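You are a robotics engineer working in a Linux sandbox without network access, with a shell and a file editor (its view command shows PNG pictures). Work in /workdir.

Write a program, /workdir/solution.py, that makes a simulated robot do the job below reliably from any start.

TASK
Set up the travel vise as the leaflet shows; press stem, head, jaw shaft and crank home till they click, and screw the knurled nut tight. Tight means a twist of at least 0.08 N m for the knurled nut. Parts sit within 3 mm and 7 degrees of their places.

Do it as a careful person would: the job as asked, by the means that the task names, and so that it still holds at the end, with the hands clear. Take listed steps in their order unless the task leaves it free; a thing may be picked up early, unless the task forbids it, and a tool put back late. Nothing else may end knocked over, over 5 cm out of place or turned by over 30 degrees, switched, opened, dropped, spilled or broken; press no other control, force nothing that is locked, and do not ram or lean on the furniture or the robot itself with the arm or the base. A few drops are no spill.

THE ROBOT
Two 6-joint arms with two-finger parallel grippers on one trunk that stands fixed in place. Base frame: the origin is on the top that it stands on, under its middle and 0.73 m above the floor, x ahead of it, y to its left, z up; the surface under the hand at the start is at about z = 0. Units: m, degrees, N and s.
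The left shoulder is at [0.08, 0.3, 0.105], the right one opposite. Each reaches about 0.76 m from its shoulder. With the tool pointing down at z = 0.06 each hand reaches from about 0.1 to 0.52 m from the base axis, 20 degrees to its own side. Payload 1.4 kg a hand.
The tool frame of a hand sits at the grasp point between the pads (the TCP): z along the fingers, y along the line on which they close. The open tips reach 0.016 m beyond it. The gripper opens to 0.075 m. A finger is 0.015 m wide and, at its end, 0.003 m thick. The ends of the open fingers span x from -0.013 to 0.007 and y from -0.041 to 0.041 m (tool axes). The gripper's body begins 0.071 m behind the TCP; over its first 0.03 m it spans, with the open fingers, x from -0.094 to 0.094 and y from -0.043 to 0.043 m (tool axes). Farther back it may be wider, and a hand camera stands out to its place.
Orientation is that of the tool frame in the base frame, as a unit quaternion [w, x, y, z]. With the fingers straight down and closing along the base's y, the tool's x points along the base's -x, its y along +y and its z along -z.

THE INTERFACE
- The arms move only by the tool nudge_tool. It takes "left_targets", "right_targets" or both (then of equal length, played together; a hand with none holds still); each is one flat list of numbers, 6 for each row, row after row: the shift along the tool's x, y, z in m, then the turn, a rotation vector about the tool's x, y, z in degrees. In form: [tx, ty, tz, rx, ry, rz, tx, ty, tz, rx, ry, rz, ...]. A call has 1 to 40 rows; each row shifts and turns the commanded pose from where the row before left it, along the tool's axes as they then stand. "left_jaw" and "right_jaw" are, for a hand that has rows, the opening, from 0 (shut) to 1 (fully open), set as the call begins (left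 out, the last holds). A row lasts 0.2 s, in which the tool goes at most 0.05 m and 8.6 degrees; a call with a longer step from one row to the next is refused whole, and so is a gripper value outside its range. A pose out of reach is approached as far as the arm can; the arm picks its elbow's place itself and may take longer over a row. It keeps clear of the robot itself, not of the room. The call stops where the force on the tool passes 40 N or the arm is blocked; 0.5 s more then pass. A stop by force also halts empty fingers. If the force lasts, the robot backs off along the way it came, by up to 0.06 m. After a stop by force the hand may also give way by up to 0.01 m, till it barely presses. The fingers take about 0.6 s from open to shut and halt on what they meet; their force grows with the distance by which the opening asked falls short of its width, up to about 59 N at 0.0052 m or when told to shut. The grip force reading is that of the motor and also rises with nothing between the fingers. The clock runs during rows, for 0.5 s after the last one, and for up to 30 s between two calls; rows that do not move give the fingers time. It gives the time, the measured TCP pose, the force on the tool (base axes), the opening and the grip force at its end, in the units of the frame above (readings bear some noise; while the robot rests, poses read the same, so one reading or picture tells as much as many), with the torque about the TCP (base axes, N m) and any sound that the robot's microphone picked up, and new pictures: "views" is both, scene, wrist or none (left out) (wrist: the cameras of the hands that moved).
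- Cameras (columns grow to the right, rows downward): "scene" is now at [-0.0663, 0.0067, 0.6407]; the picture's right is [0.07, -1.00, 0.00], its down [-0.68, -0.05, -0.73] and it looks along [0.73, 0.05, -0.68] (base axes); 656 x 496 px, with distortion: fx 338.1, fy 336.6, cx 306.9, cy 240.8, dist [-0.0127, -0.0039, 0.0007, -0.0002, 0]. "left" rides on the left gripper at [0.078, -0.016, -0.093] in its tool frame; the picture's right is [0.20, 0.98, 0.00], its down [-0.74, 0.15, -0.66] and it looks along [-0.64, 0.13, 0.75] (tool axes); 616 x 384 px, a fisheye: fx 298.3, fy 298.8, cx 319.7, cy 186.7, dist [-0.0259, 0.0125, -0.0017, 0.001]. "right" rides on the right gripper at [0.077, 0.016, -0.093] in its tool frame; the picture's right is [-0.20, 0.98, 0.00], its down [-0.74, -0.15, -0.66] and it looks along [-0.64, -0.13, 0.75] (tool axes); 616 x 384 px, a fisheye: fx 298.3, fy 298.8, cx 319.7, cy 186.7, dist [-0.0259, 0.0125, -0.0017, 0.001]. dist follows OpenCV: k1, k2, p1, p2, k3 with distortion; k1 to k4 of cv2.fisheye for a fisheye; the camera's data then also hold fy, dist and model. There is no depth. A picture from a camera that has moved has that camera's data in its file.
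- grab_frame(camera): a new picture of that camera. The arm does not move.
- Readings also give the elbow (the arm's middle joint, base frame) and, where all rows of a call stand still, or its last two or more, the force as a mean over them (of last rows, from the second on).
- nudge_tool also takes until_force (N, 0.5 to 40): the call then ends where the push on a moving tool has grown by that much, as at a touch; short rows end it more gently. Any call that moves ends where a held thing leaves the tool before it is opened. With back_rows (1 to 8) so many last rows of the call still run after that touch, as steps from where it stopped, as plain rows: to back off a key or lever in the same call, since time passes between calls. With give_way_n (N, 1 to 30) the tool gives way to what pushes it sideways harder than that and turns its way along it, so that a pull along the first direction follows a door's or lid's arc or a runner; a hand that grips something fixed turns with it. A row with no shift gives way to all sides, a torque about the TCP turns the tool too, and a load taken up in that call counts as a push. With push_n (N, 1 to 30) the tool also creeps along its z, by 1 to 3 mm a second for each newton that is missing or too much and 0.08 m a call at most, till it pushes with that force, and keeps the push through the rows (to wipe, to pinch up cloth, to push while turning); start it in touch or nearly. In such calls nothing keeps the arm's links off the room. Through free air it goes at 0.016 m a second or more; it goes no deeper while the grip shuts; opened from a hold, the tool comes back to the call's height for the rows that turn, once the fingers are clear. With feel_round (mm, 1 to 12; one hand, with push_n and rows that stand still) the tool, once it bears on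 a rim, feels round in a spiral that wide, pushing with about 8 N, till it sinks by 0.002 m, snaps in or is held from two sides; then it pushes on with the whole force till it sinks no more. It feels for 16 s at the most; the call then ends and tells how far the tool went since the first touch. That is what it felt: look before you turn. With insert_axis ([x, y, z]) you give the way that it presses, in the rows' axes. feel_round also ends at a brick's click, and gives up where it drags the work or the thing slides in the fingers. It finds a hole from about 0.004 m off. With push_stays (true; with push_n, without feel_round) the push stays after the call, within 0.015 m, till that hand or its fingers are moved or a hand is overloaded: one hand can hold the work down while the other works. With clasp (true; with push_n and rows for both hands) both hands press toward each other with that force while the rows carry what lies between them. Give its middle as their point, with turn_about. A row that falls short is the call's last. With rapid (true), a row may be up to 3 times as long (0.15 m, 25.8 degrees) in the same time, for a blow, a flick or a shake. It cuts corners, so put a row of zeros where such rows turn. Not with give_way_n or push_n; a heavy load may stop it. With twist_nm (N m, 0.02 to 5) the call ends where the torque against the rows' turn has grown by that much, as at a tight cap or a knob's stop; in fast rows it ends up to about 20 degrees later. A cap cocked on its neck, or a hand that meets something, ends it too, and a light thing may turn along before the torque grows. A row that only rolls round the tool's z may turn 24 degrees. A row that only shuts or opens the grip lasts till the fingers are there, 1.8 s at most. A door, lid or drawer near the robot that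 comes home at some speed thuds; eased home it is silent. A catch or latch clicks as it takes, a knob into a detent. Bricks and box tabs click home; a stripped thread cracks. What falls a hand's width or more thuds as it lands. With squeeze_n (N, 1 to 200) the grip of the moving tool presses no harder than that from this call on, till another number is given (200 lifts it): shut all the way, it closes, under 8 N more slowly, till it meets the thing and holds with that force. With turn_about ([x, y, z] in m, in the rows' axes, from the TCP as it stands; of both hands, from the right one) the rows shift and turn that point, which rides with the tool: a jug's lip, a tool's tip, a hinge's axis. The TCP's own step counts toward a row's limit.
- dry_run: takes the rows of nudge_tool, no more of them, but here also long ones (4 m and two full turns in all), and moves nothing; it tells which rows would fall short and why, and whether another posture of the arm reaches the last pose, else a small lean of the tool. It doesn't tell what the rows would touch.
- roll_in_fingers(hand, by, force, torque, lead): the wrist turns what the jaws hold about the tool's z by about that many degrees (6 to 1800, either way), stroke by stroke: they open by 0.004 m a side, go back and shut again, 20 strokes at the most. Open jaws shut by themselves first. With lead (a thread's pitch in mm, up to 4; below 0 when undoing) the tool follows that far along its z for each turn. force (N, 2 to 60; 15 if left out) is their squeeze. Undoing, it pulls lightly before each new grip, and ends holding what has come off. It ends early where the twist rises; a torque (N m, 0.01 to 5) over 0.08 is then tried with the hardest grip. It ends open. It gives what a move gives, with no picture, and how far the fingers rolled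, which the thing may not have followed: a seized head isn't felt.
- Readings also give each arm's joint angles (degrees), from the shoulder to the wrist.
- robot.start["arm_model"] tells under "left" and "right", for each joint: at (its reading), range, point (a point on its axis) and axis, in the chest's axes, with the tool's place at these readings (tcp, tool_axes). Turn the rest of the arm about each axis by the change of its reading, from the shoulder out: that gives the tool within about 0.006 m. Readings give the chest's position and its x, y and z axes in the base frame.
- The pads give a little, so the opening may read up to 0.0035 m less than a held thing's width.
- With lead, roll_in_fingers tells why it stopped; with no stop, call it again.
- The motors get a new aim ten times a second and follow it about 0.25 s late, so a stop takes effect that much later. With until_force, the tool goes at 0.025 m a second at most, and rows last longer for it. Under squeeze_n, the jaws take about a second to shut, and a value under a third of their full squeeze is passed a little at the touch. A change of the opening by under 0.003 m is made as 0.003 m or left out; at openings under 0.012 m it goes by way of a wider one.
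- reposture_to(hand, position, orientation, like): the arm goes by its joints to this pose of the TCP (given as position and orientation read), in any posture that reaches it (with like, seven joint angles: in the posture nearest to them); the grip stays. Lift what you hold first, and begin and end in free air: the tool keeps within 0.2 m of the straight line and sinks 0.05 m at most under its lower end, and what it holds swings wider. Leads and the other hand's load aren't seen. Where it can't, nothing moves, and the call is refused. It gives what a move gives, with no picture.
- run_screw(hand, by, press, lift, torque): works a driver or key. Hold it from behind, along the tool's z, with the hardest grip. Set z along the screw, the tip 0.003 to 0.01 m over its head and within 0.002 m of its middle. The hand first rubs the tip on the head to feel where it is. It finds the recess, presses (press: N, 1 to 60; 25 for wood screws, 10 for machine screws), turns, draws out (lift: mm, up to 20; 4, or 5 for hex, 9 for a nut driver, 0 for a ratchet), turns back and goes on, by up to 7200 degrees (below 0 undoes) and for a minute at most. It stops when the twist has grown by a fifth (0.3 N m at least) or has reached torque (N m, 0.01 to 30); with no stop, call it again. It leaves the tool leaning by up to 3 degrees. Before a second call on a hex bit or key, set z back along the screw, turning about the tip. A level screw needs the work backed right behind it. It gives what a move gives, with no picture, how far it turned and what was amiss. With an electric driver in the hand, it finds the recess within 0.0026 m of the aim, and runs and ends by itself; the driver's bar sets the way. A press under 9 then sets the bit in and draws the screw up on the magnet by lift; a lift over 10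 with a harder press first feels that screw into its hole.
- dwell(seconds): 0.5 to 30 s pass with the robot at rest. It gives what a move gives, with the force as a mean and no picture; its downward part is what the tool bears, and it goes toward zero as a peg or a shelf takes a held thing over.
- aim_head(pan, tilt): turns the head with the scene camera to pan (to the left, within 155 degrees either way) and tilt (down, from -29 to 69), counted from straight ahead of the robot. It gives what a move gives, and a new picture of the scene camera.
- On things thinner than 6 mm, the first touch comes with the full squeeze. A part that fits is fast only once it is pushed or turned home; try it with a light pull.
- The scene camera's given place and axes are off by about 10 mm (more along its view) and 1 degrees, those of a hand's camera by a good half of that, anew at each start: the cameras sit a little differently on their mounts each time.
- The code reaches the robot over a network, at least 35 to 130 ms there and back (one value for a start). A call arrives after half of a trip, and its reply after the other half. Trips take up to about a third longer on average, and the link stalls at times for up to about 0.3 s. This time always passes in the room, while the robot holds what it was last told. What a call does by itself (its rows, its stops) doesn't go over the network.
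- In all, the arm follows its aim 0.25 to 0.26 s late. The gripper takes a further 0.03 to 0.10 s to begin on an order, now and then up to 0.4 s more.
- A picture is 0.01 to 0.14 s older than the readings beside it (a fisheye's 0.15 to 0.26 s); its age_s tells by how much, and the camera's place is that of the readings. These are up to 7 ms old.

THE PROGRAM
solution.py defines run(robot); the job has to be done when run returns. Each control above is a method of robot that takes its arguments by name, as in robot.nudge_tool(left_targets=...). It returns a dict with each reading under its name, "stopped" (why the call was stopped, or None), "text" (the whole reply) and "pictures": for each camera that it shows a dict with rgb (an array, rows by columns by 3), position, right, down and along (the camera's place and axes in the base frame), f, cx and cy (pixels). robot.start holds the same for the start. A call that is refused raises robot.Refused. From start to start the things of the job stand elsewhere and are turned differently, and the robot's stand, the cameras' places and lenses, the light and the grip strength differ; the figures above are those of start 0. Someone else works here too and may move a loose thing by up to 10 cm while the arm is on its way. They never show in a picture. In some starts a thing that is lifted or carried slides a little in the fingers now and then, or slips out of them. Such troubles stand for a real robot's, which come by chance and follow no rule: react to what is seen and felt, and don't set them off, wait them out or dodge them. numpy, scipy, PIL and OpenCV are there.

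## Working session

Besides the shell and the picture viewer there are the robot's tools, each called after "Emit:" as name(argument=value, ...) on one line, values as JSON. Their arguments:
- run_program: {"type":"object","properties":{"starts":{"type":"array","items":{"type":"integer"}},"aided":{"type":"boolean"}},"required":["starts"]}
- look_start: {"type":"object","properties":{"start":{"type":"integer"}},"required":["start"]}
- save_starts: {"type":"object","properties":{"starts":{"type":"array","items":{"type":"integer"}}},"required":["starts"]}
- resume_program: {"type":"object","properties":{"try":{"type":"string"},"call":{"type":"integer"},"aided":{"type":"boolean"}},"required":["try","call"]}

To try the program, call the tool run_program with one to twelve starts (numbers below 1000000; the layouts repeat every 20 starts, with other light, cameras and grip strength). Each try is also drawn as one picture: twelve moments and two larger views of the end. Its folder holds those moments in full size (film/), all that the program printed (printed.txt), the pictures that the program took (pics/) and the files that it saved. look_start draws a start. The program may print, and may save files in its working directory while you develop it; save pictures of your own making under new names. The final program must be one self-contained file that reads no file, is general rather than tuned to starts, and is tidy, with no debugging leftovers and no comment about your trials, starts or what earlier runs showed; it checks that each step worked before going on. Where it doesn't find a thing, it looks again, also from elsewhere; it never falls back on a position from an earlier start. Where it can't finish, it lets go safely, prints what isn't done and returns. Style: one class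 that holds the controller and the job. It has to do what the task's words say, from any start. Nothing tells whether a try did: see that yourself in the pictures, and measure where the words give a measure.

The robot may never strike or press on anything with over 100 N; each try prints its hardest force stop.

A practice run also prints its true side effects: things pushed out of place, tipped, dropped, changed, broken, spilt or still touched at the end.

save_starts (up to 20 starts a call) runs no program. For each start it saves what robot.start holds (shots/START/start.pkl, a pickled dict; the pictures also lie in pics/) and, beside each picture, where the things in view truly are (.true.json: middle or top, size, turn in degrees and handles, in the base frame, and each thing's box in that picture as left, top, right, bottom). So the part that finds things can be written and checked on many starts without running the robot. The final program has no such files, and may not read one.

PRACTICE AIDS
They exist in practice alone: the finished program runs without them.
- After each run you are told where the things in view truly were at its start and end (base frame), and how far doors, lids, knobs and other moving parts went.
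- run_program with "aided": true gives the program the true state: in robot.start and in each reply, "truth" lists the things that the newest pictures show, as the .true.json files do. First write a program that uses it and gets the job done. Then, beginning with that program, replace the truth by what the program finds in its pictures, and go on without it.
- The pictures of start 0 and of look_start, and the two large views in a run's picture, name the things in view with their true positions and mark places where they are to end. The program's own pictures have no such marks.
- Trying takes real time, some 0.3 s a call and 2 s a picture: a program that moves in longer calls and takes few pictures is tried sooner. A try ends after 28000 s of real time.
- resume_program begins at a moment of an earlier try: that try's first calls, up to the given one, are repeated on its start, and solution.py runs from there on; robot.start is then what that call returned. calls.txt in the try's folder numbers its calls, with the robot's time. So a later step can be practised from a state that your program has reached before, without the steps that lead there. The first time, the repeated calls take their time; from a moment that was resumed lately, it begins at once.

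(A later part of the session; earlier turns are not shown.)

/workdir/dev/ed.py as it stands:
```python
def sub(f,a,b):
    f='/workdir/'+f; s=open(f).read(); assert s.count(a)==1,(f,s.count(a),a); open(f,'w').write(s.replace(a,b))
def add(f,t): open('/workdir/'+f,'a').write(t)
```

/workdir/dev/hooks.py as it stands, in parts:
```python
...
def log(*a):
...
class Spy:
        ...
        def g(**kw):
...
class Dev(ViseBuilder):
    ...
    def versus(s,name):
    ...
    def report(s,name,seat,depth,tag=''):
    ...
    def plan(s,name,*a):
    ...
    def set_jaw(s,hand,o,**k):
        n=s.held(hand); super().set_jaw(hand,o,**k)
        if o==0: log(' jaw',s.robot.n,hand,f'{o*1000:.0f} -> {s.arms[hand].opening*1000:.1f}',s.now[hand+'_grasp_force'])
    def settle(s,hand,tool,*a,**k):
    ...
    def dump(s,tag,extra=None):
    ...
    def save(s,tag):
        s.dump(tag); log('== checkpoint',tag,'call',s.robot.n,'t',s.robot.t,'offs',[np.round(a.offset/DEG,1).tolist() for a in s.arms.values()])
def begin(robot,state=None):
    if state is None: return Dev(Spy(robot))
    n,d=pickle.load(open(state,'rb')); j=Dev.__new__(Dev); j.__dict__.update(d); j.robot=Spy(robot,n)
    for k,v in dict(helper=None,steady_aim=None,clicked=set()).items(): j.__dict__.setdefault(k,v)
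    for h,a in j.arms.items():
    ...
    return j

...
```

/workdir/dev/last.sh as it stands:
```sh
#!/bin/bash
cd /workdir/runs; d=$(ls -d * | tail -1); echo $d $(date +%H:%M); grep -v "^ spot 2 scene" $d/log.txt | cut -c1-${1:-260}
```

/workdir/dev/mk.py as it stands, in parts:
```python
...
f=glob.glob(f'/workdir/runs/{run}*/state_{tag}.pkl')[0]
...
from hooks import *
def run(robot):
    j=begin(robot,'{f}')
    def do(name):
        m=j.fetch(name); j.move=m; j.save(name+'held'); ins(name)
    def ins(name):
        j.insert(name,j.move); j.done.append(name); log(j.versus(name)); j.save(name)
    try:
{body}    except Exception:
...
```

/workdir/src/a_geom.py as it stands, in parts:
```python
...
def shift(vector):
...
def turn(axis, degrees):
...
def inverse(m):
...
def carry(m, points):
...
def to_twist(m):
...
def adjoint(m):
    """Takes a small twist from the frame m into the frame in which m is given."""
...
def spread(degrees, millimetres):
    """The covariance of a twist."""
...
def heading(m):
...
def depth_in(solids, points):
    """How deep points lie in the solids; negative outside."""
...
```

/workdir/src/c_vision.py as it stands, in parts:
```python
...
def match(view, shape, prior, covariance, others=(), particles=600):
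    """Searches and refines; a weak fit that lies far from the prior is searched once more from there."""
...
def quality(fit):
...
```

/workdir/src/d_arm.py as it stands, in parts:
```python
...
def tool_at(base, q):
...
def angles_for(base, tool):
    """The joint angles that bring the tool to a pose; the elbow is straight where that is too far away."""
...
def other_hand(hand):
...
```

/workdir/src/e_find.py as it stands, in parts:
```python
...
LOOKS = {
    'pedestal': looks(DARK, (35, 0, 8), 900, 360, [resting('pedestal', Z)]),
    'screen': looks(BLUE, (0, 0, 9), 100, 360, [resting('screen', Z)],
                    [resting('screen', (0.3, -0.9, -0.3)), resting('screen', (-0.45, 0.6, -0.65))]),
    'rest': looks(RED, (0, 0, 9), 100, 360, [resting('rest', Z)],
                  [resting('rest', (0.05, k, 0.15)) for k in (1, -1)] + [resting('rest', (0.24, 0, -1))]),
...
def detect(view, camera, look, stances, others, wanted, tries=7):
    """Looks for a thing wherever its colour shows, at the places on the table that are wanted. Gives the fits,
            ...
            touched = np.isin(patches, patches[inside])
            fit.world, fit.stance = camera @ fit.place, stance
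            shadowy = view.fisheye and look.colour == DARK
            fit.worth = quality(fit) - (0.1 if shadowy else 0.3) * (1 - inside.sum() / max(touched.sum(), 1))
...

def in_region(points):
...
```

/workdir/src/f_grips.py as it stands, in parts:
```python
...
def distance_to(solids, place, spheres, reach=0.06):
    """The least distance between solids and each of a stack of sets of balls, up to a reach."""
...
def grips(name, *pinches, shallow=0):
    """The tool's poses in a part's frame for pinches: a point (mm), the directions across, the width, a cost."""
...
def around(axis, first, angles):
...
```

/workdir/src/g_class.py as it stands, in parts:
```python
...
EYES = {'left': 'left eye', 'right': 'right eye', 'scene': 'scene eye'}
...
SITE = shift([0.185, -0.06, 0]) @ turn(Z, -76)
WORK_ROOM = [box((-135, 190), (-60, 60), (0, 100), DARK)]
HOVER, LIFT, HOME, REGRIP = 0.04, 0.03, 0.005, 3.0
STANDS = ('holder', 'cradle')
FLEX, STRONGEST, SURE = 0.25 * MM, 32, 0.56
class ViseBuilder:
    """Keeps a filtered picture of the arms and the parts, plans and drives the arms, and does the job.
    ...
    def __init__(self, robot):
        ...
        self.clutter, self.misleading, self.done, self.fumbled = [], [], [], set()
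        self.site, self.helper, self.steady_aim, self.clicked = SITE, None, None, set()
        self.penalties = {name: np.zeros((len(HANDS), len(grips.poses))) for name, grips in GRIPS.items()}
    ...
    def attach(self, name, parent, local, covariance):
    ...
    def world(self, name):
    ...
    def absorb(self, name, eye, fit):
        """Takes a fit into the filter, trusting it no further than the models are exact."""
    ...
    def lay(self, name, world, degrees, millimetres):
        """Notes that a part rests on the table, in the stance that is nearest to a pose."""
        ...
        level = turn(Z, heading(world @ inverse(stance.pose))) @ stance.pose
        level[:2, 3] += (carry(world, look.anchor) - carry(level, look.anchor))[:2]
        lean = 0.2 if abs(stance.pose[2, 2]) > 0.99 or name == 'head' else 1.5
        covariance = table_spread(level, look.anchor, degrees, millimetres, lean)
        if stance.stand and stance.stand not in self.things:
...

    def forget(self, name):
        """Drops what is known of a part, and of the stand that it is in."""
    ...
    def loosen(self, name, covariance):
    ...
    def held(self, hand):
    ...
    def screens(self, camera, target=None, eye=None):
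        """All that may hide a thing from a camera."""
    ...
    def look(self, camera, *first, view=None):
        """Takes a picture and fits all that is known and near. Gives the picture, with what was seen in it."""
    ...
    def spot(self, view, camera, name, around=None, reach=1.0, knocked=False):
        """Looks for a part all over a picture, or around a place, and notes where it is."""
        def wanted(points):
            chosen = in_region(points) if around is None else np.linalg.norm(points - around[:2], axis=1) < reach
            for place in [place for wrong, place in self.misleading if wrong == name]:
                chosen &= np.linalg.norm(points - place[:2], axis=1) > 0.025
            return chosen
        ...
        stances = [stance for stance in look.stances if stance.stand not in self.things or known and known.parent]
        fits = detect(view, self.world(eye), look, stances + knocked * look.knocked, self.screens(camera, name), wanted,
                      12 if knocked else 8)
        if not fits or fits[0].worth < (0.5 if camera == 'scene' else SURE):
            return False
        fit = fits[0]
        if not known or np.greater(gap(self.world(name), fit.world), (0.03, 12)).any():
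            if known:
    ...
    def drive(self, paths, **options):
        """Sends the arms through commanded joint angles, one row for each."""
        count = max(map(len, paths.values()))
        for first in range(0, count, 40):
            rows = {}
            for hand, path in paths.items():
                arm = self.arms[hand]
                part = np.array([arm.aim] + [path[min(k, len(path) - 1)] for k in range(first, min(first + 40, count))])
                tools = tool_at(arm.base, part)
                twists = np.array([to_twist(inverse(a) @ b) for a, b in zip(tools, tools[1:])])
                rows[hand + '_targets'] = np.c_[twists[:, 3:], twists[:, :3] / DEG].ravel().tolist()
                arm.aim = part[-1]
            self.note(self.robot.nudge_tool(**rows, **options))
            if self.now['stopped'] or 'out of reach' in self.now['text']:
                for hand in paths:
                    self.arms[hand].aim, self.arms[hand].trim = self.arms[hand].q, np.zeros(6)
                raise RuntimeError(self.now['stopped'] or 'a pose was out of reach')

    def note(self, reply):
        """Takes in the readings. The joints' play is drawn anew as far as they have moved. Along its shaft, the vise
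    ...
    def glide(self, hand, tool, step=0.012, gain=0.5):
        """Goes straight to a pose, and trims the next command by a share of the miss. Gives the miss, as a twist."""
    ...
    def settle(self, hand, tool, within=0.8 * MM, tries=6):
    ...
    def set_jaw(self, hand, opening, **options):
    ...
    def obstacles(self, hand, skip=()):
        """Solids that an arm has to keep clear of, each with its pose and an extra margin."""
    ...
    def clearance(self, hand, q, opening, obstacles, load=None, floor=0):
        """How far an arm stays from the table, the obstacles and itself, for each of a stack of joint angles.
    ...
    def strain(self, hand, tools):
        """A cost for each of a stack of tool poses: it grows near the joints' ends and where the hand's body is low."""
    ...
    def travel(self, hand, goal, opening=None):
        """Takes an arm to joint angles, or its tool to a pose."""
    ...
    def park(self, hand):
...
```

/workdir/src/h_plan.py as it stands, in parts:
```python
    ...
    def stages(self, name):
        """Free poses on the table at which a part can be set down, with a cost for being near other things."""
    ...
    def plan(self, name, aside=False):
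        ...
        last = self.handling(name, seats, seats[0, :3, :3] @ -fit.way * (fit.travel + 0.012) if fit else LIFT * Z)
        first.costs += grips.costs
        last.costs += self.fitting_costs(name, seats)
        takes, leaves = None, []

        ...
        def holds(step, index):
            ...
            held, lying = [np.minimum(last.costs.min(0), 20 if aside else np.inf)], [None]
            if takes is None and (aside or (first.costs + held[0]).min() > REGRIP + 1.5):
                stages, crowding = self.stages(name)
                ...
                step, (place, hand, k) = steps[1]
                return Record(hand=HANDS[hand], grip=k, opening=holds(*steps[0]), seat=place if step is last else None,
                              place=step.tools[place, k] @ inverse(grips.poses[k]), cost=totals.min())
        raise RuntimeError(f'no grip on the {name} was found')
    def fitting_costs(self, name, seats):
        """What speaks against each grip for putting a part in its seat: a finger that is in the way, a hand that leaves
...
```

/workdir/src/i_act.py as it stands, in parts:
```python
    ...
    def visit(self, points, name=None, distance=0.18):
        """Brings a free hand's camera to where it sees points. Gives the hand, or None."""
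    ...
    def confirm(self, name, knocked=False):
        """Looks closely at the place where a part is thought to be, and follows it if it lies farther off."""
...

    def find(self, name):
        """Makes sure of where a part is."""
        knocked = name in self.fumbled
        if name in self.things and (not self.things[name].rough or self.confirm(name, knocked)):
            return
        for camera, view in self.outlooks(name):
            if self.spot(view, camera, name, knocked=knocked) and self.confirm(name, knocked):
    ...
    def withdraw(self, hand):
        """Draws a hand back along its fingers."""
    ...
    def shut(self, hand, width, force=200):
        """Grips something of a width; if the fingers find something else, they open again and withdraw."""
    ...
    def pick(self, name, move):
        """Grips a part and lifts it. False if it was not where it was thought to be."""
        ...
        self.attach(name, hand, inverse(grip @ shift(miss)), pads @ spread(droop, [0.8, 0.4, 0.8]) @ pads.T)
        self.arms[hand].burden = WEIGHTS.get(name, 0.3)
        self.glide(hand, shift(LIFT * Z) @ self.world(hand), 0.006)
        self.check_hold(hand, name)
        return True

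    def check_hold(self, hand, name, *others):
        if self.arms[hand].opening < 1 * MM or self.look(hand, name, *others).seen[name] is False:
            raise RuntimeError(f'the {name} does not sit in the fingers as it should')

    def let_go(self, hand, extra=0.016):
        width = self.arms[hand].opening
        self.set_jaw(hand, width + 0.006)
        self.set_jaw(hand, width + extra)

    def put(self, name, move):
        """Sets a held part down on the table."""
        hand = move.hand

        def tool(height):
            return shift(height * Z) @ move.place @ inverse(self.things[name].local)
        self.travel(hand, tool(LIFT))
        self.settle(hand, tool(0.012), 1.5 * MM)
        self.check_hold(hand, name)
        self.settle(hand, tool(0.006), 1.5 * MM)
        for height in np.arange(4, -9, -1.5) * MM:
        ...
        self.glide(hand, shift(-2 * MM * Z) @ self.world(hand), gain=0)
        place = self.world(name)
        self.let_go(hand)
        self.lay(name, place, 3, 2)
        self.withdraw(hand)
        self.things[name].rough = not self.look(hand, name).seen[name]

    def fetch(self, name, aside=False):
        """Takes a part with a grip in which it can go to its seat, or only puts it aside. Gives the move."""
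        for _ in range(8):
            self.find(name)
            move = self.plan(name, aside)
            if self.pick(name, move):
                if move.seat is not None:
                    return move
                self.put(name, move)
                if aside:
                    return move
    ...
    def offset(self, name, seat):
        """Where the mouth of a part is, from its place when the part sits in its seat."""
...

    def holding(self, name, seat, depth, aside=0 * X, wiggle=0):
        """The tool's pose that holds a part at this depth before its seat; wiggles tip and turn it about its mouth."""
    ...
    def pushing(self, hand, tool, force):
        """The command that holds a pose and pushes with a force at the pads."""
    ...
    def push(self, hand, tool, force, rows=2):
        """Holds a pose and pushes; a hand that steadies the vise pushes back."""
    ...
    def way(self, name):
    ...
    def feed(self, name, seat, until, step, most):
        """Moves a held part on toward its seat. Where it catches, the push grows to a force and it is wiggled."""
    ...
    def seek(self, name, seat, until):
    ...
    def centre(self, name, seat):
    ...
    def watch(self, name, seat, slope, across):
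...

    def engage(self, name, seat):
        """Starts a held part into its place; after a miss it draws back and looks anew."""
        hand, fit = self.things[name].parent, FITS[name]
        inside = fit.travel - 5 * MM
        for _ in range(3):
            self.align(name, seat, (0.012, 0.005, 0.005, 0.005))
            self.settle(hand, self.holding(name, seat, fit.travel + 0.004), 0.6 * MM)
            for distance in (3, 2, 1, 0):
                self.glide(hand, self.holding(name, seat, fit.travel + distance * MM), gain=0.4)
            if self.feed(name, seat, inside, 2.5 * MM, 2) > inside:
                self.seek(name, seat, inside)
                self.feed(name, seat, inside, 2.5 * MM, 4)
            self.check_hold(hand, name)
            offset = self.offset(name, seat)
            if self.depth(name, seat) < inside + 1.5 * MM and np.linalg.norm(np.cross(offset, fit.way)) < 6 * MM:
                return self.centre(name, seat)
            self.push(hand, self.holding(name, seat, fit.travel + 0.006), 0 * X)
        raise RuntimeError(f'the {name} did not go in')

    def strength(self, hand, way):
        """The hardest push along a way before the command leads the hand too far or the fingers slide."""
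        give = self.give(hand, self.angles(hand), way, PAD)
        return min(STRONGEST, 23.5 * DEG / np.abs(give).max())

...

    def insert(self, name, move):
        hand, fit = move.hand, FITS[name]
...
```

View /workdir/v/a.jpg

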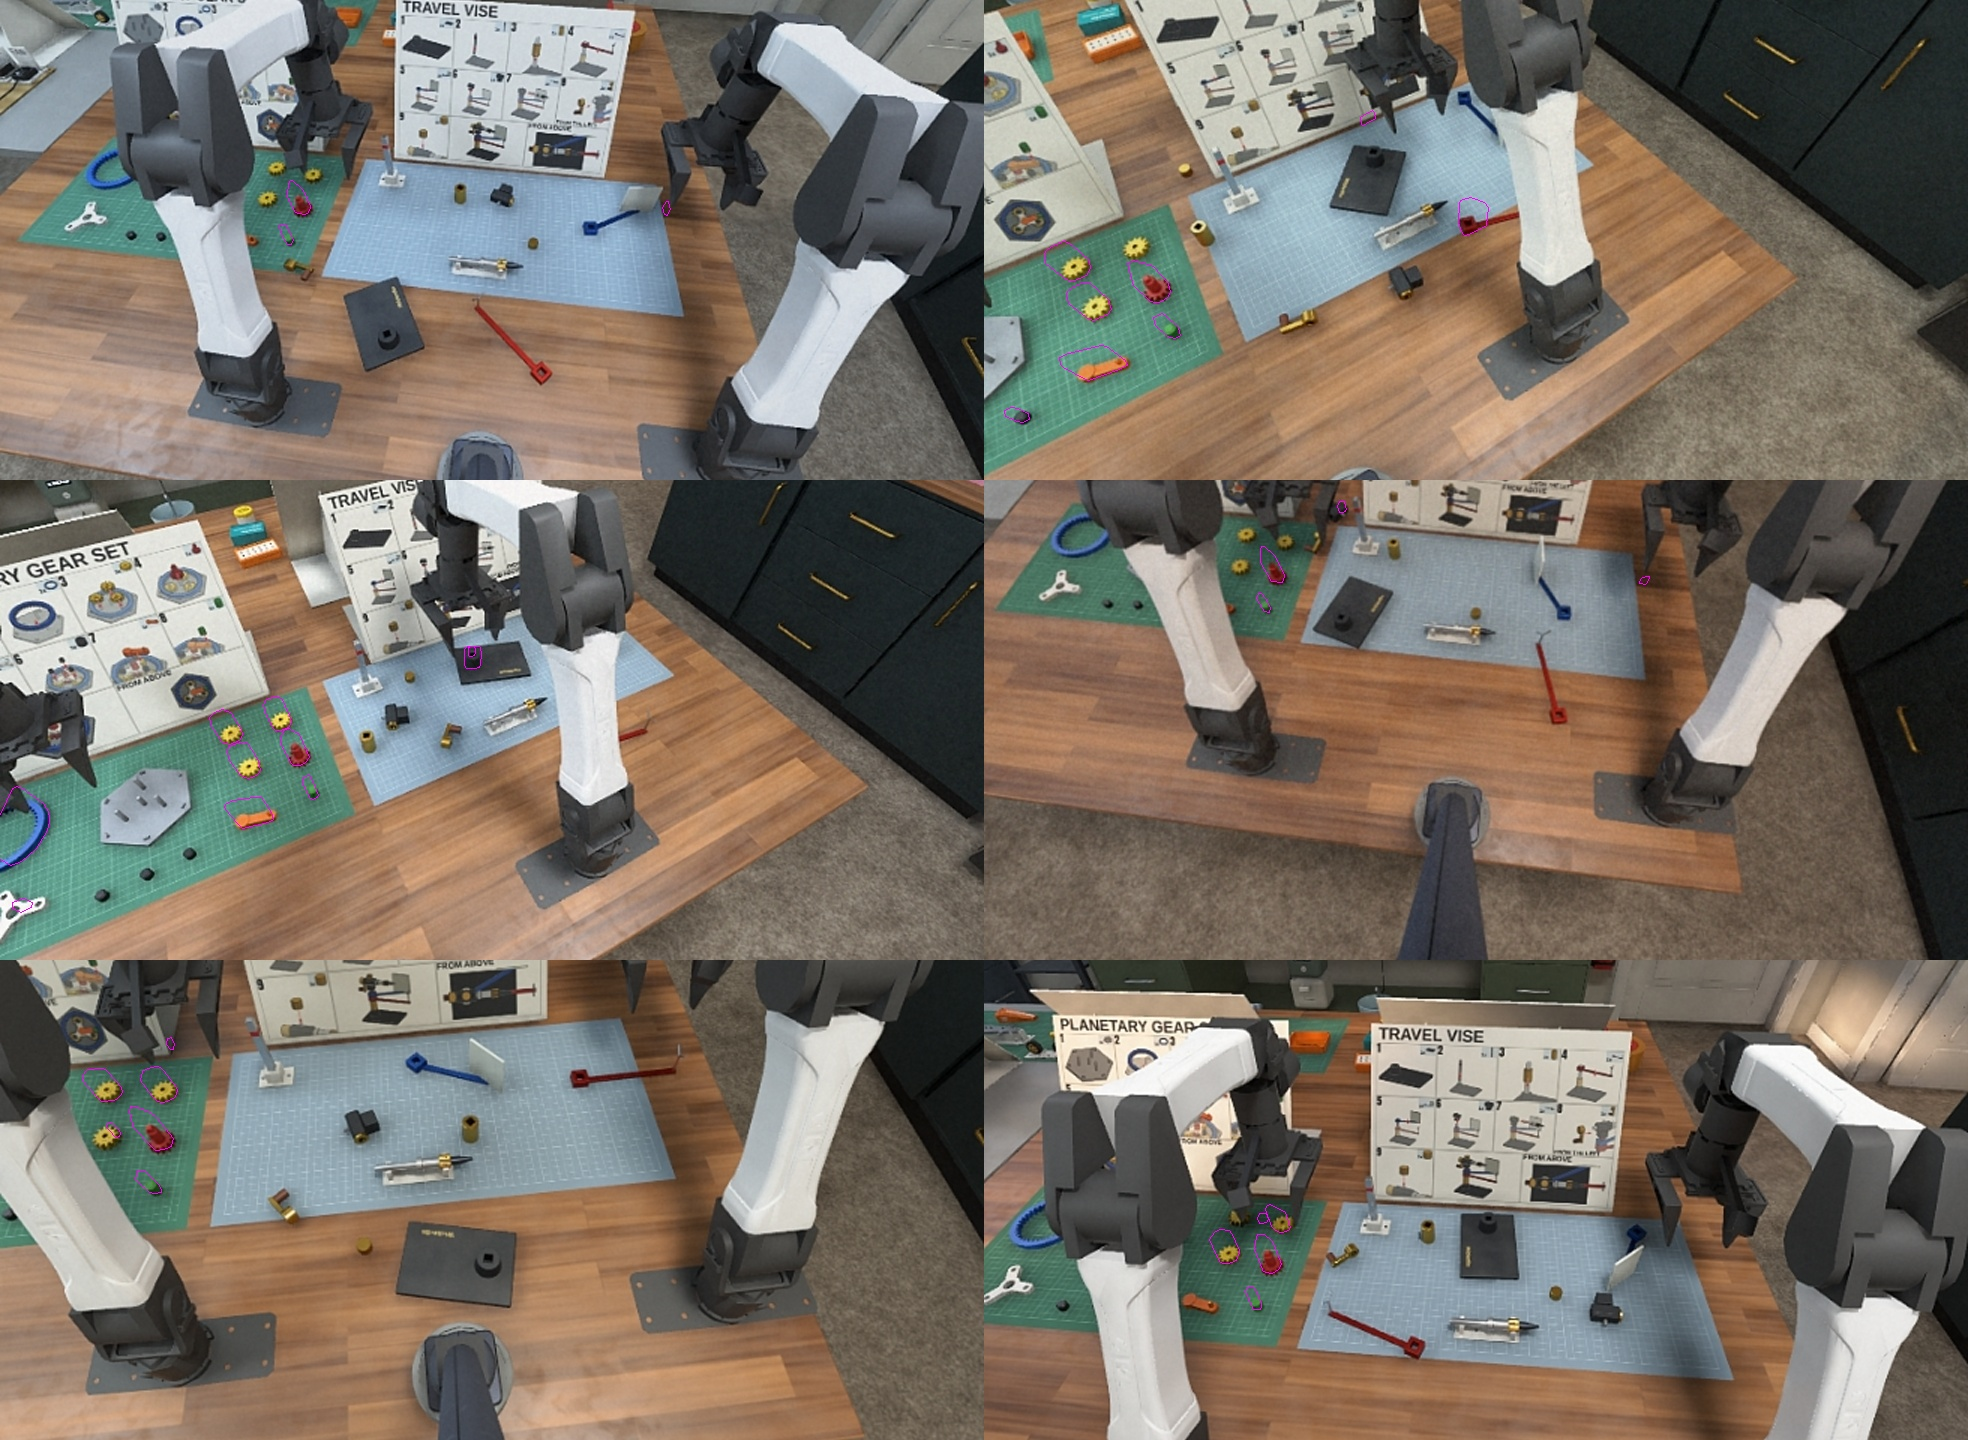

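```bash
cd /workdir/dev; python - <<'E'
from ed import *
# ---- drive: split rows that are too long
sub('src/g_class.py','''        """Sends the arms through commanded joint angles, one row for each."""
        count = max(map(len, paths.values()))
        for first in range(0, count, 40):
            rows = {}
            for hand, path in paths.items():
                arm = self.arms[hand]
                part = np.array([arm.aim] + [path[min(k, len(path) - 1)] for k in range(first, min(first + 40, count))])
                tools = tool_at(arm.base, part)
                twists = np.array([to_twist(inverse(a) @ b) for a, b in zip(tools, tools[1:])])
                rows[hand + '_targets'] = np.c_[twists[:, 3:], twists[:, :3] / DEG].ravel().tolist()
                arm.aim = part[-1]
            self.note(self.robot.nudge_tool(**rows, **options))
            if self.now['stopped'] or 'out of reach' in self.now['text']:
                for hand in paths:
                    self.arms[hand].aim, self.arms[hand].trim = self.arms[hand].q, np.zeros(6)
                raise RuntimeError(self.now['stopped'] or 'a pose was out of reach')
''','''        """Sends the arms through commanded joint angles, one row for each, or more where a step is too long."""
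        paths = {hand: self.spaced(hand, path) for hand, path in paths.items()}
        count = max(map(len, paths.values()))
        for first in range(0, count, 40):
            rows, parts = {}, {}
            for hand, path in paths.items():
                arm = self.arms[hand]
                parts[hand] = [arm.aim] + [path[min(k, len(path) - 1)] for k in range(first, min(first + 40, count))]
                tools = tool_at(arm.base, np.array(parts[hand]))
                twists = np.array([to_twist(inverse(a) @ b) for a, b in zip(tools, tools[1:])])
                rows[hand + '_targets'] = np.c_[twists[:, 3:], twists[:, :3] / DEG].ravel().tolist()
            self.note(self.robot.nudge_tool(**rows, **options))
            for hand, part in parts.items():
                self.arms[hand].aim = part[-1]
            if self.now['stopped'] or 'out of reach' in self.now['text']:
                for hand in paths:
                    self.arms[hand].aim, self.arms[hand].trim = self.arms[hand].q, np.zeros(6)
                raise RuntimeError(self.now['stopped'] or 'a pose was out of reach')

    def spaced(self, hand, path):
        arm, rows = self.arms[hand], []
        for a, b in zip([arm.aim, *path], path):
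            size = np.max(np.divide(gap(tool_at(arm.base, a), tool_at(arm.base, b)), (0.049, 8.5)))
            rows += list(np.linspace(a, b, 2 if size < 1 else int(2 * size) + 2)[1:])
        return rows
''')
sub('src/g_class.py',"self.site, self.helper, self.steady_aim, self.clicked = SITE, None, None, set()",
 "self.site, self.helper, self.steady_aim, self.move, self.clicked = SITE, None, None, None, set()")
# ---- parts on the pedestal's plate
sub('src/g_class.py',"""        level[:2, 3] += (carry(world, look.anchor) - carry(level, look.anchor))[:2]
""","""        level[:2, 3] += (carry(world, look.anchor) - carry(level, look.anchor))[:2]
        level[2, 3] += self.ground(carry(level, MODELS[name].middle)[None, :2])[0] if name in self.fumbled else 0
""")
sub('src/g_class.py',"""    def forget(self, name):""","""    def ground(self, points):
        \"\"\"The height on which a fallen part rests at each of these places: the table's, or the pedestal's.\"\"\"
        if 'pedestal' not in self.done or 'pedestal' not in self.things:
            return np.zeros(len(points))
        own = carry(inverse(self.world('pedestal')), np.c_[points, np.full(len(points), PLATE / 2)])
        return PLATE * (depth_in(MODELS['pedestal'].solids, own) > 0)

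    def forget(self, name):""")
sub('src/g_class.py',"HOVER, LIFT, HOME, REGRIP = 0.04, 0.03, 0.005, 3.0","HOVER, LIFT, HOME, PLATE, REGRIP = 0.04, 0.03, 0.005, 0.0085, 3.0")
sub('src/g_class.py',"""        def wanted(points):
            chosen = in_region(points) if around is None else np.linalg.norm(points - around[:2], axis=1) < reach
""","""        def wanted(points):
            chosen = in_region(points) if around is None else np.linalg.norm(points - around[:2], axis=1) < reach
            chosen &= (self.ground(points) == height) | (not knocked)
""")
sub('src/g_class.py',"""        fits = detect(view, self.world(eye), look, stances + knocked * look.knocked, self.screens(camera, name), wanted,
                      12 if knocked else 8)
        if not fits or fits[0].worth < (0.5 if camera == 'scene' else SURE):
            return False
        fit = fits[0]
""","""        fits = []
        for height in (0, PLATE)[:1 + knocked]:
            fits += detect(view, shift(-height * Z) @ self.world(eye), look, stances + knocked * look.knocked,
                           self.screens(camera, name), wanted, 12 if knocked else 8)
        fit = max(fits, key=lambda fit: fit.worth, default=None)
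        if not fit or fit.worth < (0.5 if camera == 'scene' else SURE):
            return False
        fit.world = self.world(eye) @ fit.place
""")
sub('src/e_find.py',"            fit.world, fit.stance = camera @ fit.place, stance\n","            fit.stance = stance\n")
# ---- planning
sub('src/h_plan.py',"""        first.costs += grips.costs
        last.costs += self.fitting_costs(name, seats)
""","""        first.costs += grips.costs + self.penalties[name]
        last.costs += self.fitting_costs(name, seats) + self.penalties[name]
        entered = self.entered(name)
        if entered:
            last.costs[np.argsort([gap(seat, self.world(name))[1] for seat in seats])[1:]] = np.inf
""")
sub('src/h_plan.py',"if takes is None and (aside or","if takes is None and not entered and (aside or")
# ---- acting
sub('src/i_act.py','''    def find(self, name):
        """Makes sure of where a part is."""
        knocked = name in self.fumbled
        if name in self.things and (not self.things[name].rough or self.confirm(name, knocked)):
            return
''','''    def find_in_vise(self, name):
        """Looks whether a part has stayed in its seat, or somewhere on its way there."""
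        fit, shape = FITS[name], MODELS[name]
        seats = [fit.seats[0] @ shift(-depth * fit.way) for depth in np.arange(0.003, fit.travel, 0.01)]
        hand = self.visit(np.vstack([carry(self.world(fit.parent) @ seat, shape.spots[::25]) for seat in seats]), None, 0.2)
        if not hand:
            return False
        view, loose = self.look(hand), spread(3, 1 + 4 * np.abs(fit.way))
        place = inverse(self.world(EYES[hand])) @ self.world(fit.parent)
        best = max((match(view, shape, place @ seat, 2 * loose, self.screens(hand)) for seat in seats), key=quality)
        if quality(best) < SURE + 0.05 or best.seen.share < 0.3:
            return False
        self.attach(name, fit.parent, inverse(place) @ best.place, loose)
        self.absorb(name, EYES[hand], best)
        return True

    def find(self, name):
        """Makes sure of where a part is."""
        knocked, parent = name in self.fumbled, FITS[name].parent if name in FITS else None
        if name in self.things and self.things[name].rough and self.things[name].parent in self.done:
            self.forget(name)
        if name in self.things and (not self.things[name].rough or self.confirm(name, knocked)):
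            return
        if knocked and parent in self.done and self.find_in_vise(name):
            return
''')
sub('src/i_act.py','''        self.arms[hand].burden = WEIGHTS.get(name, 0.3)
        self.glide(hand, shift(LIFT * Z) @ self.world(hand), 0.006)
        self.check_hold(hand, name)
        return True

    def check_hold(self, hand, name, *others):
        if self.arms[hand].opening < 1 * MM or self.look(hand, name, *others).seen[name] is False:
            raise RuntimeError(f'the {name} does not sit in the fingers as it should')
''','''        self.arms[hand].burden = WEIGHTS.get(name, 0.3)
        if not self.entered(name):
            self.glide(hand, shift(LIFT * Z) @ self.world(hand), 0.006)
        self.check_hold(hand, name)
        return True

    def check_hold(self, hand, name):
        """Looks how a part sits in the fingers; if it does not show as it should, it may have slid or swung far."""
        pads = adjoint(inverse(self.things[name].local) @ shift(PAD))
        for loose in (spread(0, 0), spread([4, 12, 4], [5, 0.5, 5]), spread([4, 30, 4], [6, 0.5, 6])):
            if self.arms[hand].opening < 1 * MM:
                raise RuntimeError(f'the {name} slipped out of the fingers')
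            self.loosen(name, pads @ loose @ pads.T)
            if self.look(hand, name).seen[name] is not False:
                return
        raise RuntimeError(f'the {name} does not sit in the fingers as it should')
''')
sub('src/i_act.py','''    def put(self, name, move):
        """Sets a held part down on the table."""
        hand = move.hand

        def tool(height):
            return shift(height * Z) @ move.place @ inverse(self.things[name].local)
        self.travel(hand, tool(LIFT))
        self.settle(hand, tool(0.012), 1.5 * MM)
        self.check_hold(hand, name)
''','''    def put(self, name, place, checked=True):
        """Sets a held part down on the table."""
        hand = self.things[name].parent

        def tool(height):
            return shift(height * Z) @ place @ inverse(self.things[name].local)
        self.travel(hand, tool(LIFT))
        self.settle(hand, tool(0.012), 1.5 * MM)
        if checked:
            self.check_hold(hand, name)
''')
sub('src/i_act.py','''        place = self.world(name)
        self.let_go(hand)
        self.lay(name, place, 3, 2)
''','''        reached = self.world(name)
        self.let_go(hand)
        self.lay(name, reached, 3, 2)
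''')
sub('src/i_act.py','''    def fetch(self, name, aside=False):
        """Takes a part with a grip in which it can go to its seat, or only puts it aside. Gives the move."""
        for _ in range(8):
            self.find(name)
            move = self.plan(name, aside)
            if self.pick(name, move):
                if move.seat is not None:
                    return move
                self.put(name, move)
''','''    def set_down(self, name):
        """Puts a held part on a free place of the table, however it sits in the fingers."""
        hand = self.things[name].parent
        places, costs = self.stages(name)
        tools = places @ inverse(self.things[name].local)
        costs = costs + self.strain(hand, tools) + self.strain(hand, shift(LIFT * Z) @ tools)
        rooms = self.clearance(hand, angles_for(self.arms[hand].base, tools), self.arms[hand].opening + 0.016,
                               self.obstacles(hand, (other_hand(hand),)) + self.clutter, floor=0.008)
        costs[rooms < 0.003] = np.inf
        self.fumbled.add(name)
        if costs.min() == np.inf:
            raise RuntimeError(f'no place for the {name} was found')
        self.put(name, places[np.argmin(costs)], checked=False)
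        self.things[name].rough = True

    def fetch(self, name, aside=False):
        """Takes a part with a grip in which it can go to its seat, or only puts it aside. Gives the move."""
        for _ in range(8):
            self.find(name)
            move = self.move = self.plan(name, aside)
            if self.pick(name, move):
                if move.seat is not None:
                    return move
                self.put(name, move.place)
''')
sub('src/h_plan.py',"return Record(hand=HANDS[hand], grip=k, opening=holds(*steps[0]), seat=place if step is last else None,\n                              place=",
  "return Record(name=name, hand=HANDS[hand], grip=k, opening=holds(*steps[0]),\n                              seat=place if step is last else None,\n                              place=")
sub('src/i_act.py','''    def holding(self, name''','''    def entered(self, name, lead=2 * MM):
        """Whether a part is in its place in the vise, at least by a lead."""
        fit = FITS.get(name)
        return bool(fit and fit.parent in self.done and -0.01 < self.depth(name, fit.seats[0]) < fit.travel - lead
                    and np.linalg.norm(np.cross(self.offset(name, fit.seats[0]), fit.way)) < 6 * MM)

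    def holding(self, name''')
s=open('/workdir/src/i_act.py').read()
a=s.index("    def engage(self"); b=s.index("    def strength(self")
s=s[:a]+'''    def engage(self, name, seat):
        """Starts a held part into its place; after a miss it draws back and looks anew."""
        hand, fit = self.things[name].parent, FITS[name]
        inside = fit.travel - (2 if name == 'nut' else 5) * MM
        for _ in range(3):
            if not self.helper:
                self.watch(name, seat, 0.45, self.world(fit.parent)[:3, 3] - self.world(EYES[hand])[:3, 3])
            self.align(name, seat, (0.012, 0.005, 0.005, 0.005))
            self.settle(hand, self.holding(name, seat, fit.travel + 0.004), 0.6 * MM)
            for distance in (3, 2, 1, 0):
                self.glide(hand, self.holding(name, seat, fit.travel + distance * MM), gain=0.4)
            if self.feed(name, seat, inside, 2.5 * MM, 2) > inside:
                self.seek(name, seat, inside)
                self.feed(name, seat, inside, 2.5 * MM, 4)
            self.check_hold(hand, name)
            if name == 'nut':
                inside = min(inside, self.depth(name, seat) - 2 * MM)
            if self.start_thread(seat) if name == 'nut' else self.entered(name, 3.5 * MM):
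                return self.centre(name, seat)
            self.push(hand, self.holding(name, seat, fit.travel + 0.006), 0 * X)
        raise RuntimeError(f'the {name} did not go in')

'''+s[b:]
a=s.index("    def insert(self")
s=s[:a]+'''    def slide(self, name, seat):
        """Takes a collar down the stem until it bears."""
        hand, depth = self.things[name].parent, self.feed(name, seat, 0, 5 * MM, 9)
        if depth > HOME:
            raise RuntimeError(f'the {name} jammed')
        self.push(hand, self.holding(name, seat, depth - 2 * MM), 4 * self.way(name))

    def stroke(self, seat):
        """The angles from a seat of the nut, clockwise, between which the hand that holds it can turn."""
        hand, angles = self.things['nut'].parent, np.arange(0, 101, 10)
        ends = []
        for sign in (-1, 1):
            tools = np.array([self.holding('nut', seat @ turn(-Z, sign * a), FITS['nut'].travel) for a in angles])
            rooms = self.clearance(hand, angles_for(self.arms[hand].base, tools), 0.028, self.obstacles(hand, self.done))
            ends.append(sign * angles[np.cumprod((self.strain(hand, tools) < np.inf) & (rooms > 5 * MM))[1:].sum()])
        if ends[1] - ends[0] < 80:
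            raise RuntimeError('the wrist cannot turn the nut in this grip')
        return ends

    def swing(self, seat, angle, depth, force=0):
        """Turns the hand about the stud to an angle from a seat of the nut, and pushes. Gives the twist it meets."""
        hand, start = self.things['nut'].parent, -heading(inverse(self.world('head') @ seat) @ self.world('nut'))
        angles = np.linspace(start, angle, int(abs(angle - start) / 7) + 3)[1:]
        self.drive({hand: [self.pushing(hand, self.holding('nut', seat @ turn(-Z, a), depth), -force * Z) for a in angles]})
        return self.now[hand + '_ft_torque'][2]

    def start_thread(self, seat):
        """Turns the nut back and then on, and tries it with a light pull."""
        self.dismiss()
        for angle, force in zip(self.stroke(seat), (2, 4)):
            self.swing(seat, angle, self.depth('nut', seat) - 1.5 * MM, force)
        self.swing(seat, angle, self.depth('nut', seat), 1)
        depth = self.depth('nut', seat)
        self.swing(seat, angle, depth + 2 * MM, -3)
        if self.depth('nut', seat) < depth + 2.2 * MM and self.entered('nut', 0):
            return True
        for angle in (angle, 0):
            self.swing(seat, angle, FITS['nut'].travel + 0.006)
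        return False

    def screw(self, seat):
        """Turns the nut down stroke by stroke, until the fingers slip on it with more twist than makes it tight.
        A first stroke with open fingers tells the wrist's own friction; the last turn takes the head's play back."""
        hand, (first, last), height = self.things['nut'].parent, self.stroke(seat), 2 * MM
        idle, twists = [], []
        while len(twists) < 200:
            self.push(hand, self.world(hand), 0 * X)
            self.set_jaw(hand, 0.028)
            self.swing(seat, first, height)
            self.settle(hand, self.holding('nut', seat @ turn(-Z, first), height), 0.7 * MM, 4)
            if idle and not self.shut(hand, 0.018, 34 if len(twists) < 140 else 50):
                self.lose('nut')
                raise RuntimeError('the nut did not stay on the stud')
            angles = np.arange(first + 20, last + 1, 20)
            if not idle:
                idle = [self.swing(seat, angle, height) for angle in angles]
                continue
            for angle in angles:
                twists.append(self.swing(seat, angle, height, 1.5 * (len(twists) < 40)) - np.mean(idle))
                recent = np.sort(twists[-5:])
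                if len(recent) == 5 and recent[2] > TIGHT and recent[4] > 1.4 * TIGHT:
                    self.swing(seat, angle - 6, height)
                    return
        raise RuntimeError('the nut did not come tight')

    def insert(self, name, seat):
        """Brings a held part to its seat in the vise, or on from where it sits."""
        hand, fit, entered = self.things[name].parent, FITS[name], self.entered(name)
        if not entered:
            self.travel(hand, self.holding(name, seat, fit.travel + 0.012))
        if name in BRACING:
            for slope, across in () if entered else ((0.9, 0 * X), (0.1, self.way(name))):
                self.watch(name, seat, slope, across)
                self.align(name, seat, (0.012, 0.007))
            self.brace(name, seat)
        if not entered:
            self.engage(name, seat)
        if name not in BRACING:
            self.dismiss()
        if name == 'nut':
            self.screw(seat)
        elif fit.clicks:
            self.feed(name, seat, 0, 5 * MM, 3)
            self.press(name, seat)
        else:
            self.slide(name, seat)

    def leave(self, name, depth):
        """Lets go of a part at a depth before its seat, and looks at it. True if it shows."""
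        hand, fit = self.things[name].parent, FITS[name]
        self.push(hand, self.world(hand), 0 * X)
        self.let_go(hand)
        self.arms[hand].burden = 0
        loose = spread(3, 1 + (1 if name in self.clicked else 3) * np.abs(fit.way))
        self.attach(name, fit.parent, fit.seats[0] @ shift(-depth * fit.way), loose)
        self.withdraw(hand)
        self.dismiss()
        return self.look(hand, name).seen[name]
'''
open('/workdir/src/i_act.py','w').write(s)
open('/workdir/src/j_job.py','w').write('''
    # ------------------------------------------------------------ the job

    def lose(self, name):
        """Notes that a part has to be looked for anew, and that it may lie in any way."""
        if self.things[name].parent in HANDS:
            self.arms[self.things[name].parent].burden = 0
        self.forget(name)
        self.fumbled.add(name)

    def recover(self):
        """Frees the hands after a step has failed, and makes the grip that it failed in less welcome."""
        move, self.move = self.move, None
        if move:
            poses = GRIPS[move.name].poses
            alike = np.einsum('kij,ij->k', poses[:, :3, :3], poses[move.grip, :3, :3]) > 2.9
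            self.penalties[move.name][HANDS.index(move.hand)] += alike
        for hand in HANDS:
            name = self.held(hand)
            if name and self.arms[hand].opening < 1 * MM:
                self.lose(name)
                self.withdraw(hand)
            elif name and self.entered(name, 3.5 * MM):
                self.fumbled.add(name)
                if not self.leave(name, self.depth(name, FITS[name].seats[0])):
                    self.lose(name)
            elif name:
                back = -0.015 * self.way(name) if self.entered(name, -0.01) else 0 * X
                self.glide(hand, shift(back) @ self.world(hand), 0.004, gain=0)
                self.dismiss()
                self.set_down(name)
        self.dismiss()

    def set_pedestal(self):
        """Clears a site that both hands can work at, and puts the pedestal there."""
        for name in LOOKS:
            if name not in self.things:
                self.find(name)
        for name in FITS:
            spheres = np.c_[carry(self.world(name), LOAD_BALLS[name][:, :3]), LOAD_BALLS[name][:, 3]]
            if self.things[name].parent is None and distance_to(WORK_ROOM, self.site, spheres) < 0:
                self.fetch(name, aside=True)
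        self.put('pedestal', self.fetch('pedestal').place)
        self.find('pedestal')
        if np.greater(gap(self.world('pedestal'), self.site), (0.02, 10)).any():
            raise RuntimeError('the pedestal does not stand where it was put')

    def mount(self, name):
        """Puts a part into the vise, and makes sure that it sits there."""
        fit = FITS[name]
        self.find('pedestal')
        if name in self.clicked:
            return
        self.insert(name, fit.seats[self.fetch(name).seat])
        if not self.leave(name, 0) and name not in self.clicked:
            self.lose(name)
            self.find(name)
        if name not in self.clicked and not self.entered(name, fit.travel - 3 * MM):
            self.fumbled.add(name)
            raise RuntimeError(f'the {name} does not sit in its place')

    def attempt(self, action, *arguments, tries=6):
        """Tries a step until it works."""
        for _ in range(tries):
            try:
                self.recover()
                action(*arguments)
                self.move = None
                return True
            except (RuntimeError, self.robot.Refused) as trouble:
                print(f'trouble: {trouble}')
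        return False

    def clear_hands(self):
        for hand in HANDS:
            if self.held(hand):
                self.let_go(hand)
                self.lose(self.held(hand))
            self.park(hand)

    def build(self):
        """Does the job, step by step."""
        self.attempt(self.overview)
        for name in ('pedestal', *FITS):
            if not (self.attempt(self.mount, name) if name in FITS else self.attempt(self.set_pedestal)):
                break
            self.done.append(name)
            print(f'the {name} is in place')
        self.attempt(self.clear_hands, tries=3)
        undone = [name for name in ('pedestal', *FITS) if name not in self.done]
        print(f'not done: {", ".join(undone)}' if undone else 'the vise is set up')
''')
open('/workdir/src/z_run.py','w').write('''

def run(robot):
    ViseBuilder(robot).build()
''')
# ---- hooks
sub('dev/hooks.py',"def begin(robot,state=None):","""    def swing(s,seat,angle,depth,force=0):
        T=super().swing(seat,angle,depth,force); a=s.arms[s.things['nut'].parent]; tw=to_twist(inverse(tool_at(a.base,a.q))@tool_at(a.base,a.aim))[:3]
        s.__dict__.setdefault('sw',[]).append((angle,T,-(tool_at(a.base,a.q)[:3,:3]@tw)[2]/DEG,s.depth('nut',seat)*1000)); return T
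    def start_thread(s,seat):
        s.sw=[]; r=super().start_thread(seat); log('  thread',r,' '.join(f'{a}:{d:.1f}' for a,T,L,d in s.sw)); return r
    def screw(s,seat):
        s.sw=[]; s.quiet=True
        try: return super().screw(seat)
        finally:
            s.quiet=False; w=np.array(s.sw+[(0,0,0,0)]); pickle.dump(w,open('screw.pkl','wb')); w=w[:-1]; f=w[w[:,0]>w[:,0].min()] if len(w) else w
            if len(f): log(f'  screw {len(f)} steps range {w[:,0].min()}..{w[:,0].max()} T {np.median(f[:,1]):.3f}+-{f[:-7,1].std():.3f} first {np.round(f[:8,1]*100)} last {np.round(f[-9:,1]*100)} L {np.median(f[:,2]):.2f}+-{f[:-7,2].std():.2f} {np.round(f[-9:,2],1)}')
    def leave(s,name,depth):
        r=super().leave(name,depth); s.report(name,FITS[name].seats[0],0,f'left {r}'); return r
    def insert(s,name,seat):
        s.save(name+'held'); return super().insert(name,seat)
    def attempt(s,action,*a,**k):
        def act(*a):
            try: return action(*a)
            except (RuntimeError,s.robot.Refused) as e:
                import traceback; log('TROUBLE',s.robot.n,e,' < '.join(f.name for f in traceback.extract_tb(e.__traceback__)[:0:-1])); s.save(f't{s.robot.n}'); raise
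        r=super().attempt(act,*a,**k); n=a[0] if a else action.__name__
        log('STEP',n,r,s.versus(n if a else 'pedestal'))
        if r: 
            s.done.append(n) if a else s.done.append('pedestal') if n=='set_pedestal' else 0
            s.save(n); s.done.pop() if a or n=='set_pedestal' else 0
        return r
    def recover(s):
        try: super().recover()
        except (RuntimeError,s.robot.Refused) as e:
            import traceback; log('TROUBLE in recover',s.robot.n,e,' < '.join(f.name for f in traceback.extract_tb(e.__traceback__)[:0:-1])); raise
    def go_on(s):
        for name in ('pedestal',*FITS):
            if name in s.done: continue
            if not (s.attempt(s.mount,name) if name in FITS else s.attempt(s.set_pedestal)): break
            s.done.append(name)
        s.attempt(s.clear_hands,tries=3)
def begin(robot,state=None):""")
sub('dev/hooks.py',"if o==0: log(","if o==0 and not getattr(s,'quiet',0): log(")
sub('dev/hooks.py',"dict(helper=None,steady_aim=None,clicked=set())","dict(helper=None,steady_aim=None,move=None,clicked=set(),penalties={n:np.zeros((2,len(g.poses))) for n,g in GRIPS.items()})")
sub('dev/mk.py',"""    def do(name):
        m=j.fetch(name); j.move=m; j.save(name+'held'); ins(name)
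    def ins(name):
        j.insert(name,j.move); j.done.append(name); log(j.versus(name)); j.save(name)
""","""    def ins(name):
        m=j.move; j.move=None; ViseBuilder.insert(j,name,FITS[name].seats[m.seat]); j.leave(name,0); j.done.append(name); log(j.versus(name)); j.save(name)
""")
E
cd ..; cat > dev/full.sh <<'E'
#!/bin/bash
cat > /workdir/solution.py <<'F'
import sys; sys.path.insert(0,'/workdir/dev')
from hooks import *
def run(robot):
    try: begin(robot).build()
    except Exception:
        import traceback; log(traceback.format_exc())
F
E
chmod +x dev/full.sh; python dev/mk.py 034 crank "j.move=None; j.go_on()"
```

```text
runs/034_start0 call 810
```

Emit:
resume_program(try="034_start0", call=810, aided=true)

```text
start 0: the program ran to its end; ended at 1359 s after 267 calls; force stops 0; side effects: none; picture: runs/044_start0/film.png
truly, at the start (base frame, m): vise pedestal middle [0.458, -0.019, 0.016], turned -177.0 degrees; brass sleeve middle [0.467, 0.079, 0.018], turned -114.0 degrees; bobbin rest middle [0.292, 0.137, 0.023], turned 70.0 degrees; sight screen middle [0.45, -0.23, 0.033], turned 129.0 degrees; square stem middle [0.485, 0.17, 0.06], turned -90.0 degrees; vise head middle [0.345, -0.186, 0.011], turned -93.0 degrees; jaw shaft middle [0.305, -0.03, 0.024], turned 90.0 degrees; rotary crank middle [0.421, 0.211, 0.008], turned 131.0 degrees; knurled nut middle [0.373, -0.12, 0.007], turned -169.0 degrees; sun gear middle [0.39, 0.315, 0.021], turned -80.0 degrees; crank knob middle [0.318, 0.312, 0.01], turned -90.0 degrees; planet gear middle [0.475, 0.325, 0.006], turned -67.0 degrees; planet gear middle [0.405, 0.39, 0.006], turned -44.0 degrees; crank arm middle [0.314, 0.397, 0.009], turned -102.0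 degrees; planet gear middle [0.485, 0.405, 0.006], turned -90.0 degrees; pin cap middle [0.303, 0.49, 0.006], turned -90.0 degrees
truly, at the end (base frame, m): vise pedestal middle [0.178, -0.073, 0.016], turned -88.0 degrees; brass sleeve middle [0.177, -0.038, 0.05], turned -178.0 degrees; bobbin rest middle [0.18, -0.102, 0.089], turned -88.0 degrees; sight screen middle [0.198, -0.094, 0.113], turned -88.0 degrees; vise head middle [0.177, -0.038, 0.129], turned -90.0 degrees; jaw shaft middle [0.177, -0.07, 0.134], turned 7.0 degrees; rotary crank middle [0.177, -0.005, 0.12], turned 167.0 degrees; knurled nut middle [0.177, -0.038, 0.151], turned 160.0 degrees; crank arm middle [0.314, 0.397, 0.009], turned -102.0 degrees; crank knob middle [0.318, 0.315, 0.01], turned -90.0 degrees; pin cap middle [0.303, 0.49, 0.006], turned -90.0 degrees; sun gear middle [0.39, 0.315, 0.021], turned -80.0 degrees; planet gear middle [0.405, 0.39, 0.006], turned -44.0 degrees; pin cap middle [0.299, 0.545, 0.006], turned -90.0 degrees; gear base middle [0.41, 0.54, 0.018], turned -90.0 degrees; planet gear middle [0.475, 0.325, 0.006], turned -67.0 degrees
```

```bash
cd /workdir; dev/last.sh 330
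```

```text
044_start0 01:45
 look 812 r   
 spot 812 right nut True nut 89 d2.6,0.7 at [365.4, -118.7, 6.6] yaw 0.0 err [-7.6, 1.3, -0.4] tyaw -169.0 tilt 0 0.1s
PLAN nut left grip 232 seat 10 cost 1.0 open 42 q [-54.0, 50.0, 57.0, 53.0, 87.0, -9.0] -> [-72.0, 8.0, 87.0, 64.0, 90.0, 1.0] [172.0, -37.0, 145.0] 0.1s
 settle 814 817 [0.2, -0.3, -0.3, -1.7, -0.4, -1.3]
 look 818 l nut 82 d1.3,1.0  
 look 821 l nut 80  
 jaw 829 left 0 -> 16.7 58.9
 look 831 l nut 81 d0.9,0.8  
== checkpoint nutheld call 831 t 991.1 offs [[-0.5, 0.8, -0.3, 2.3, -2.7, -2.3], [0.1, 0.7, -0.6, 2.0, 0.4, -1.4]]
 look 840 l nut 79; scre 67 d1.6,0.3; rest 72; shaf 73 d1.0,0.4; head 64 d0.8,0.4; cran 77 d1.1,0.5  
 look 841 r scre 72 d1.5,0.2; shaf 58 d0.6,0.2; nut 61 MISS ['head']
 look 845 l nut 82; pede 88 d0.9,0.2; scre 65 d0.5,0.0; rest 73; shaf 72; head 68; cran 78 d0.4,1.2  
 look 846 r scre 71; shaf 58 MISS ['head']
  857 feed 5.8 at 5.8 side [0.2, -0.2] rot [0.1, -0.2, 0.0]
 look 858 l nut 82; pede 86 d0.9,0.2; scre 66; rest 71; shaf 74; head 69; cran 79; slee 70  
  thread True -80:4.6 80:4.1 80:4.6 80:5.2
  screw 112 steps range -80.0..80.0 T 0.040+-0.021 first [5. 3. 1. 3. 0. 3. 5. 5.] last [ 1.  5.  3.  5. 10. 16. 17. 12. -6.] L 0.38+-0.17 [ 0.3  0.2  0.5  0.3  0.6  1.3  0.9  1.1 -0.6]
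 look 1076 l nut 82 d1.1,1.2; pede 71; scre 83 d0.8,0.2; rest 73; shaf 69 d1.1,0.4; head 73 d0.8,0.6; cran 80  
  1076 left True at 0.4 side [0.3, 0.2] rot [-1.0, 0.0, -0.4]
STEP nut True at [170.9, -36.2, 151.9] yaw -88.6 err [-6.1, 1.8, 0.9] tyaw 160.0 tilt 1
== checkpoint nut call 1076 t 1352.5 offs [[-0.5, 0.8, -0.3, 2.4, -2.7, -2.3], [0.2, 0.7, -0.5, 1.9, 0.5, -1.4]]
STEP clear_hands True at [171.0, -71.6, 16.1] yaw -88.3 err [-7.0, 1.4, 0.1] tyaw -88.0 tilt 0
== checkpoint clear_hands call 1077 t 1359.4 offs [[-0.5, 0.8, -0.3, 2.4, -2.7, -2.3], [0.2, 0.7, -0.5, 1.9, 0.5, -1.4]]
```

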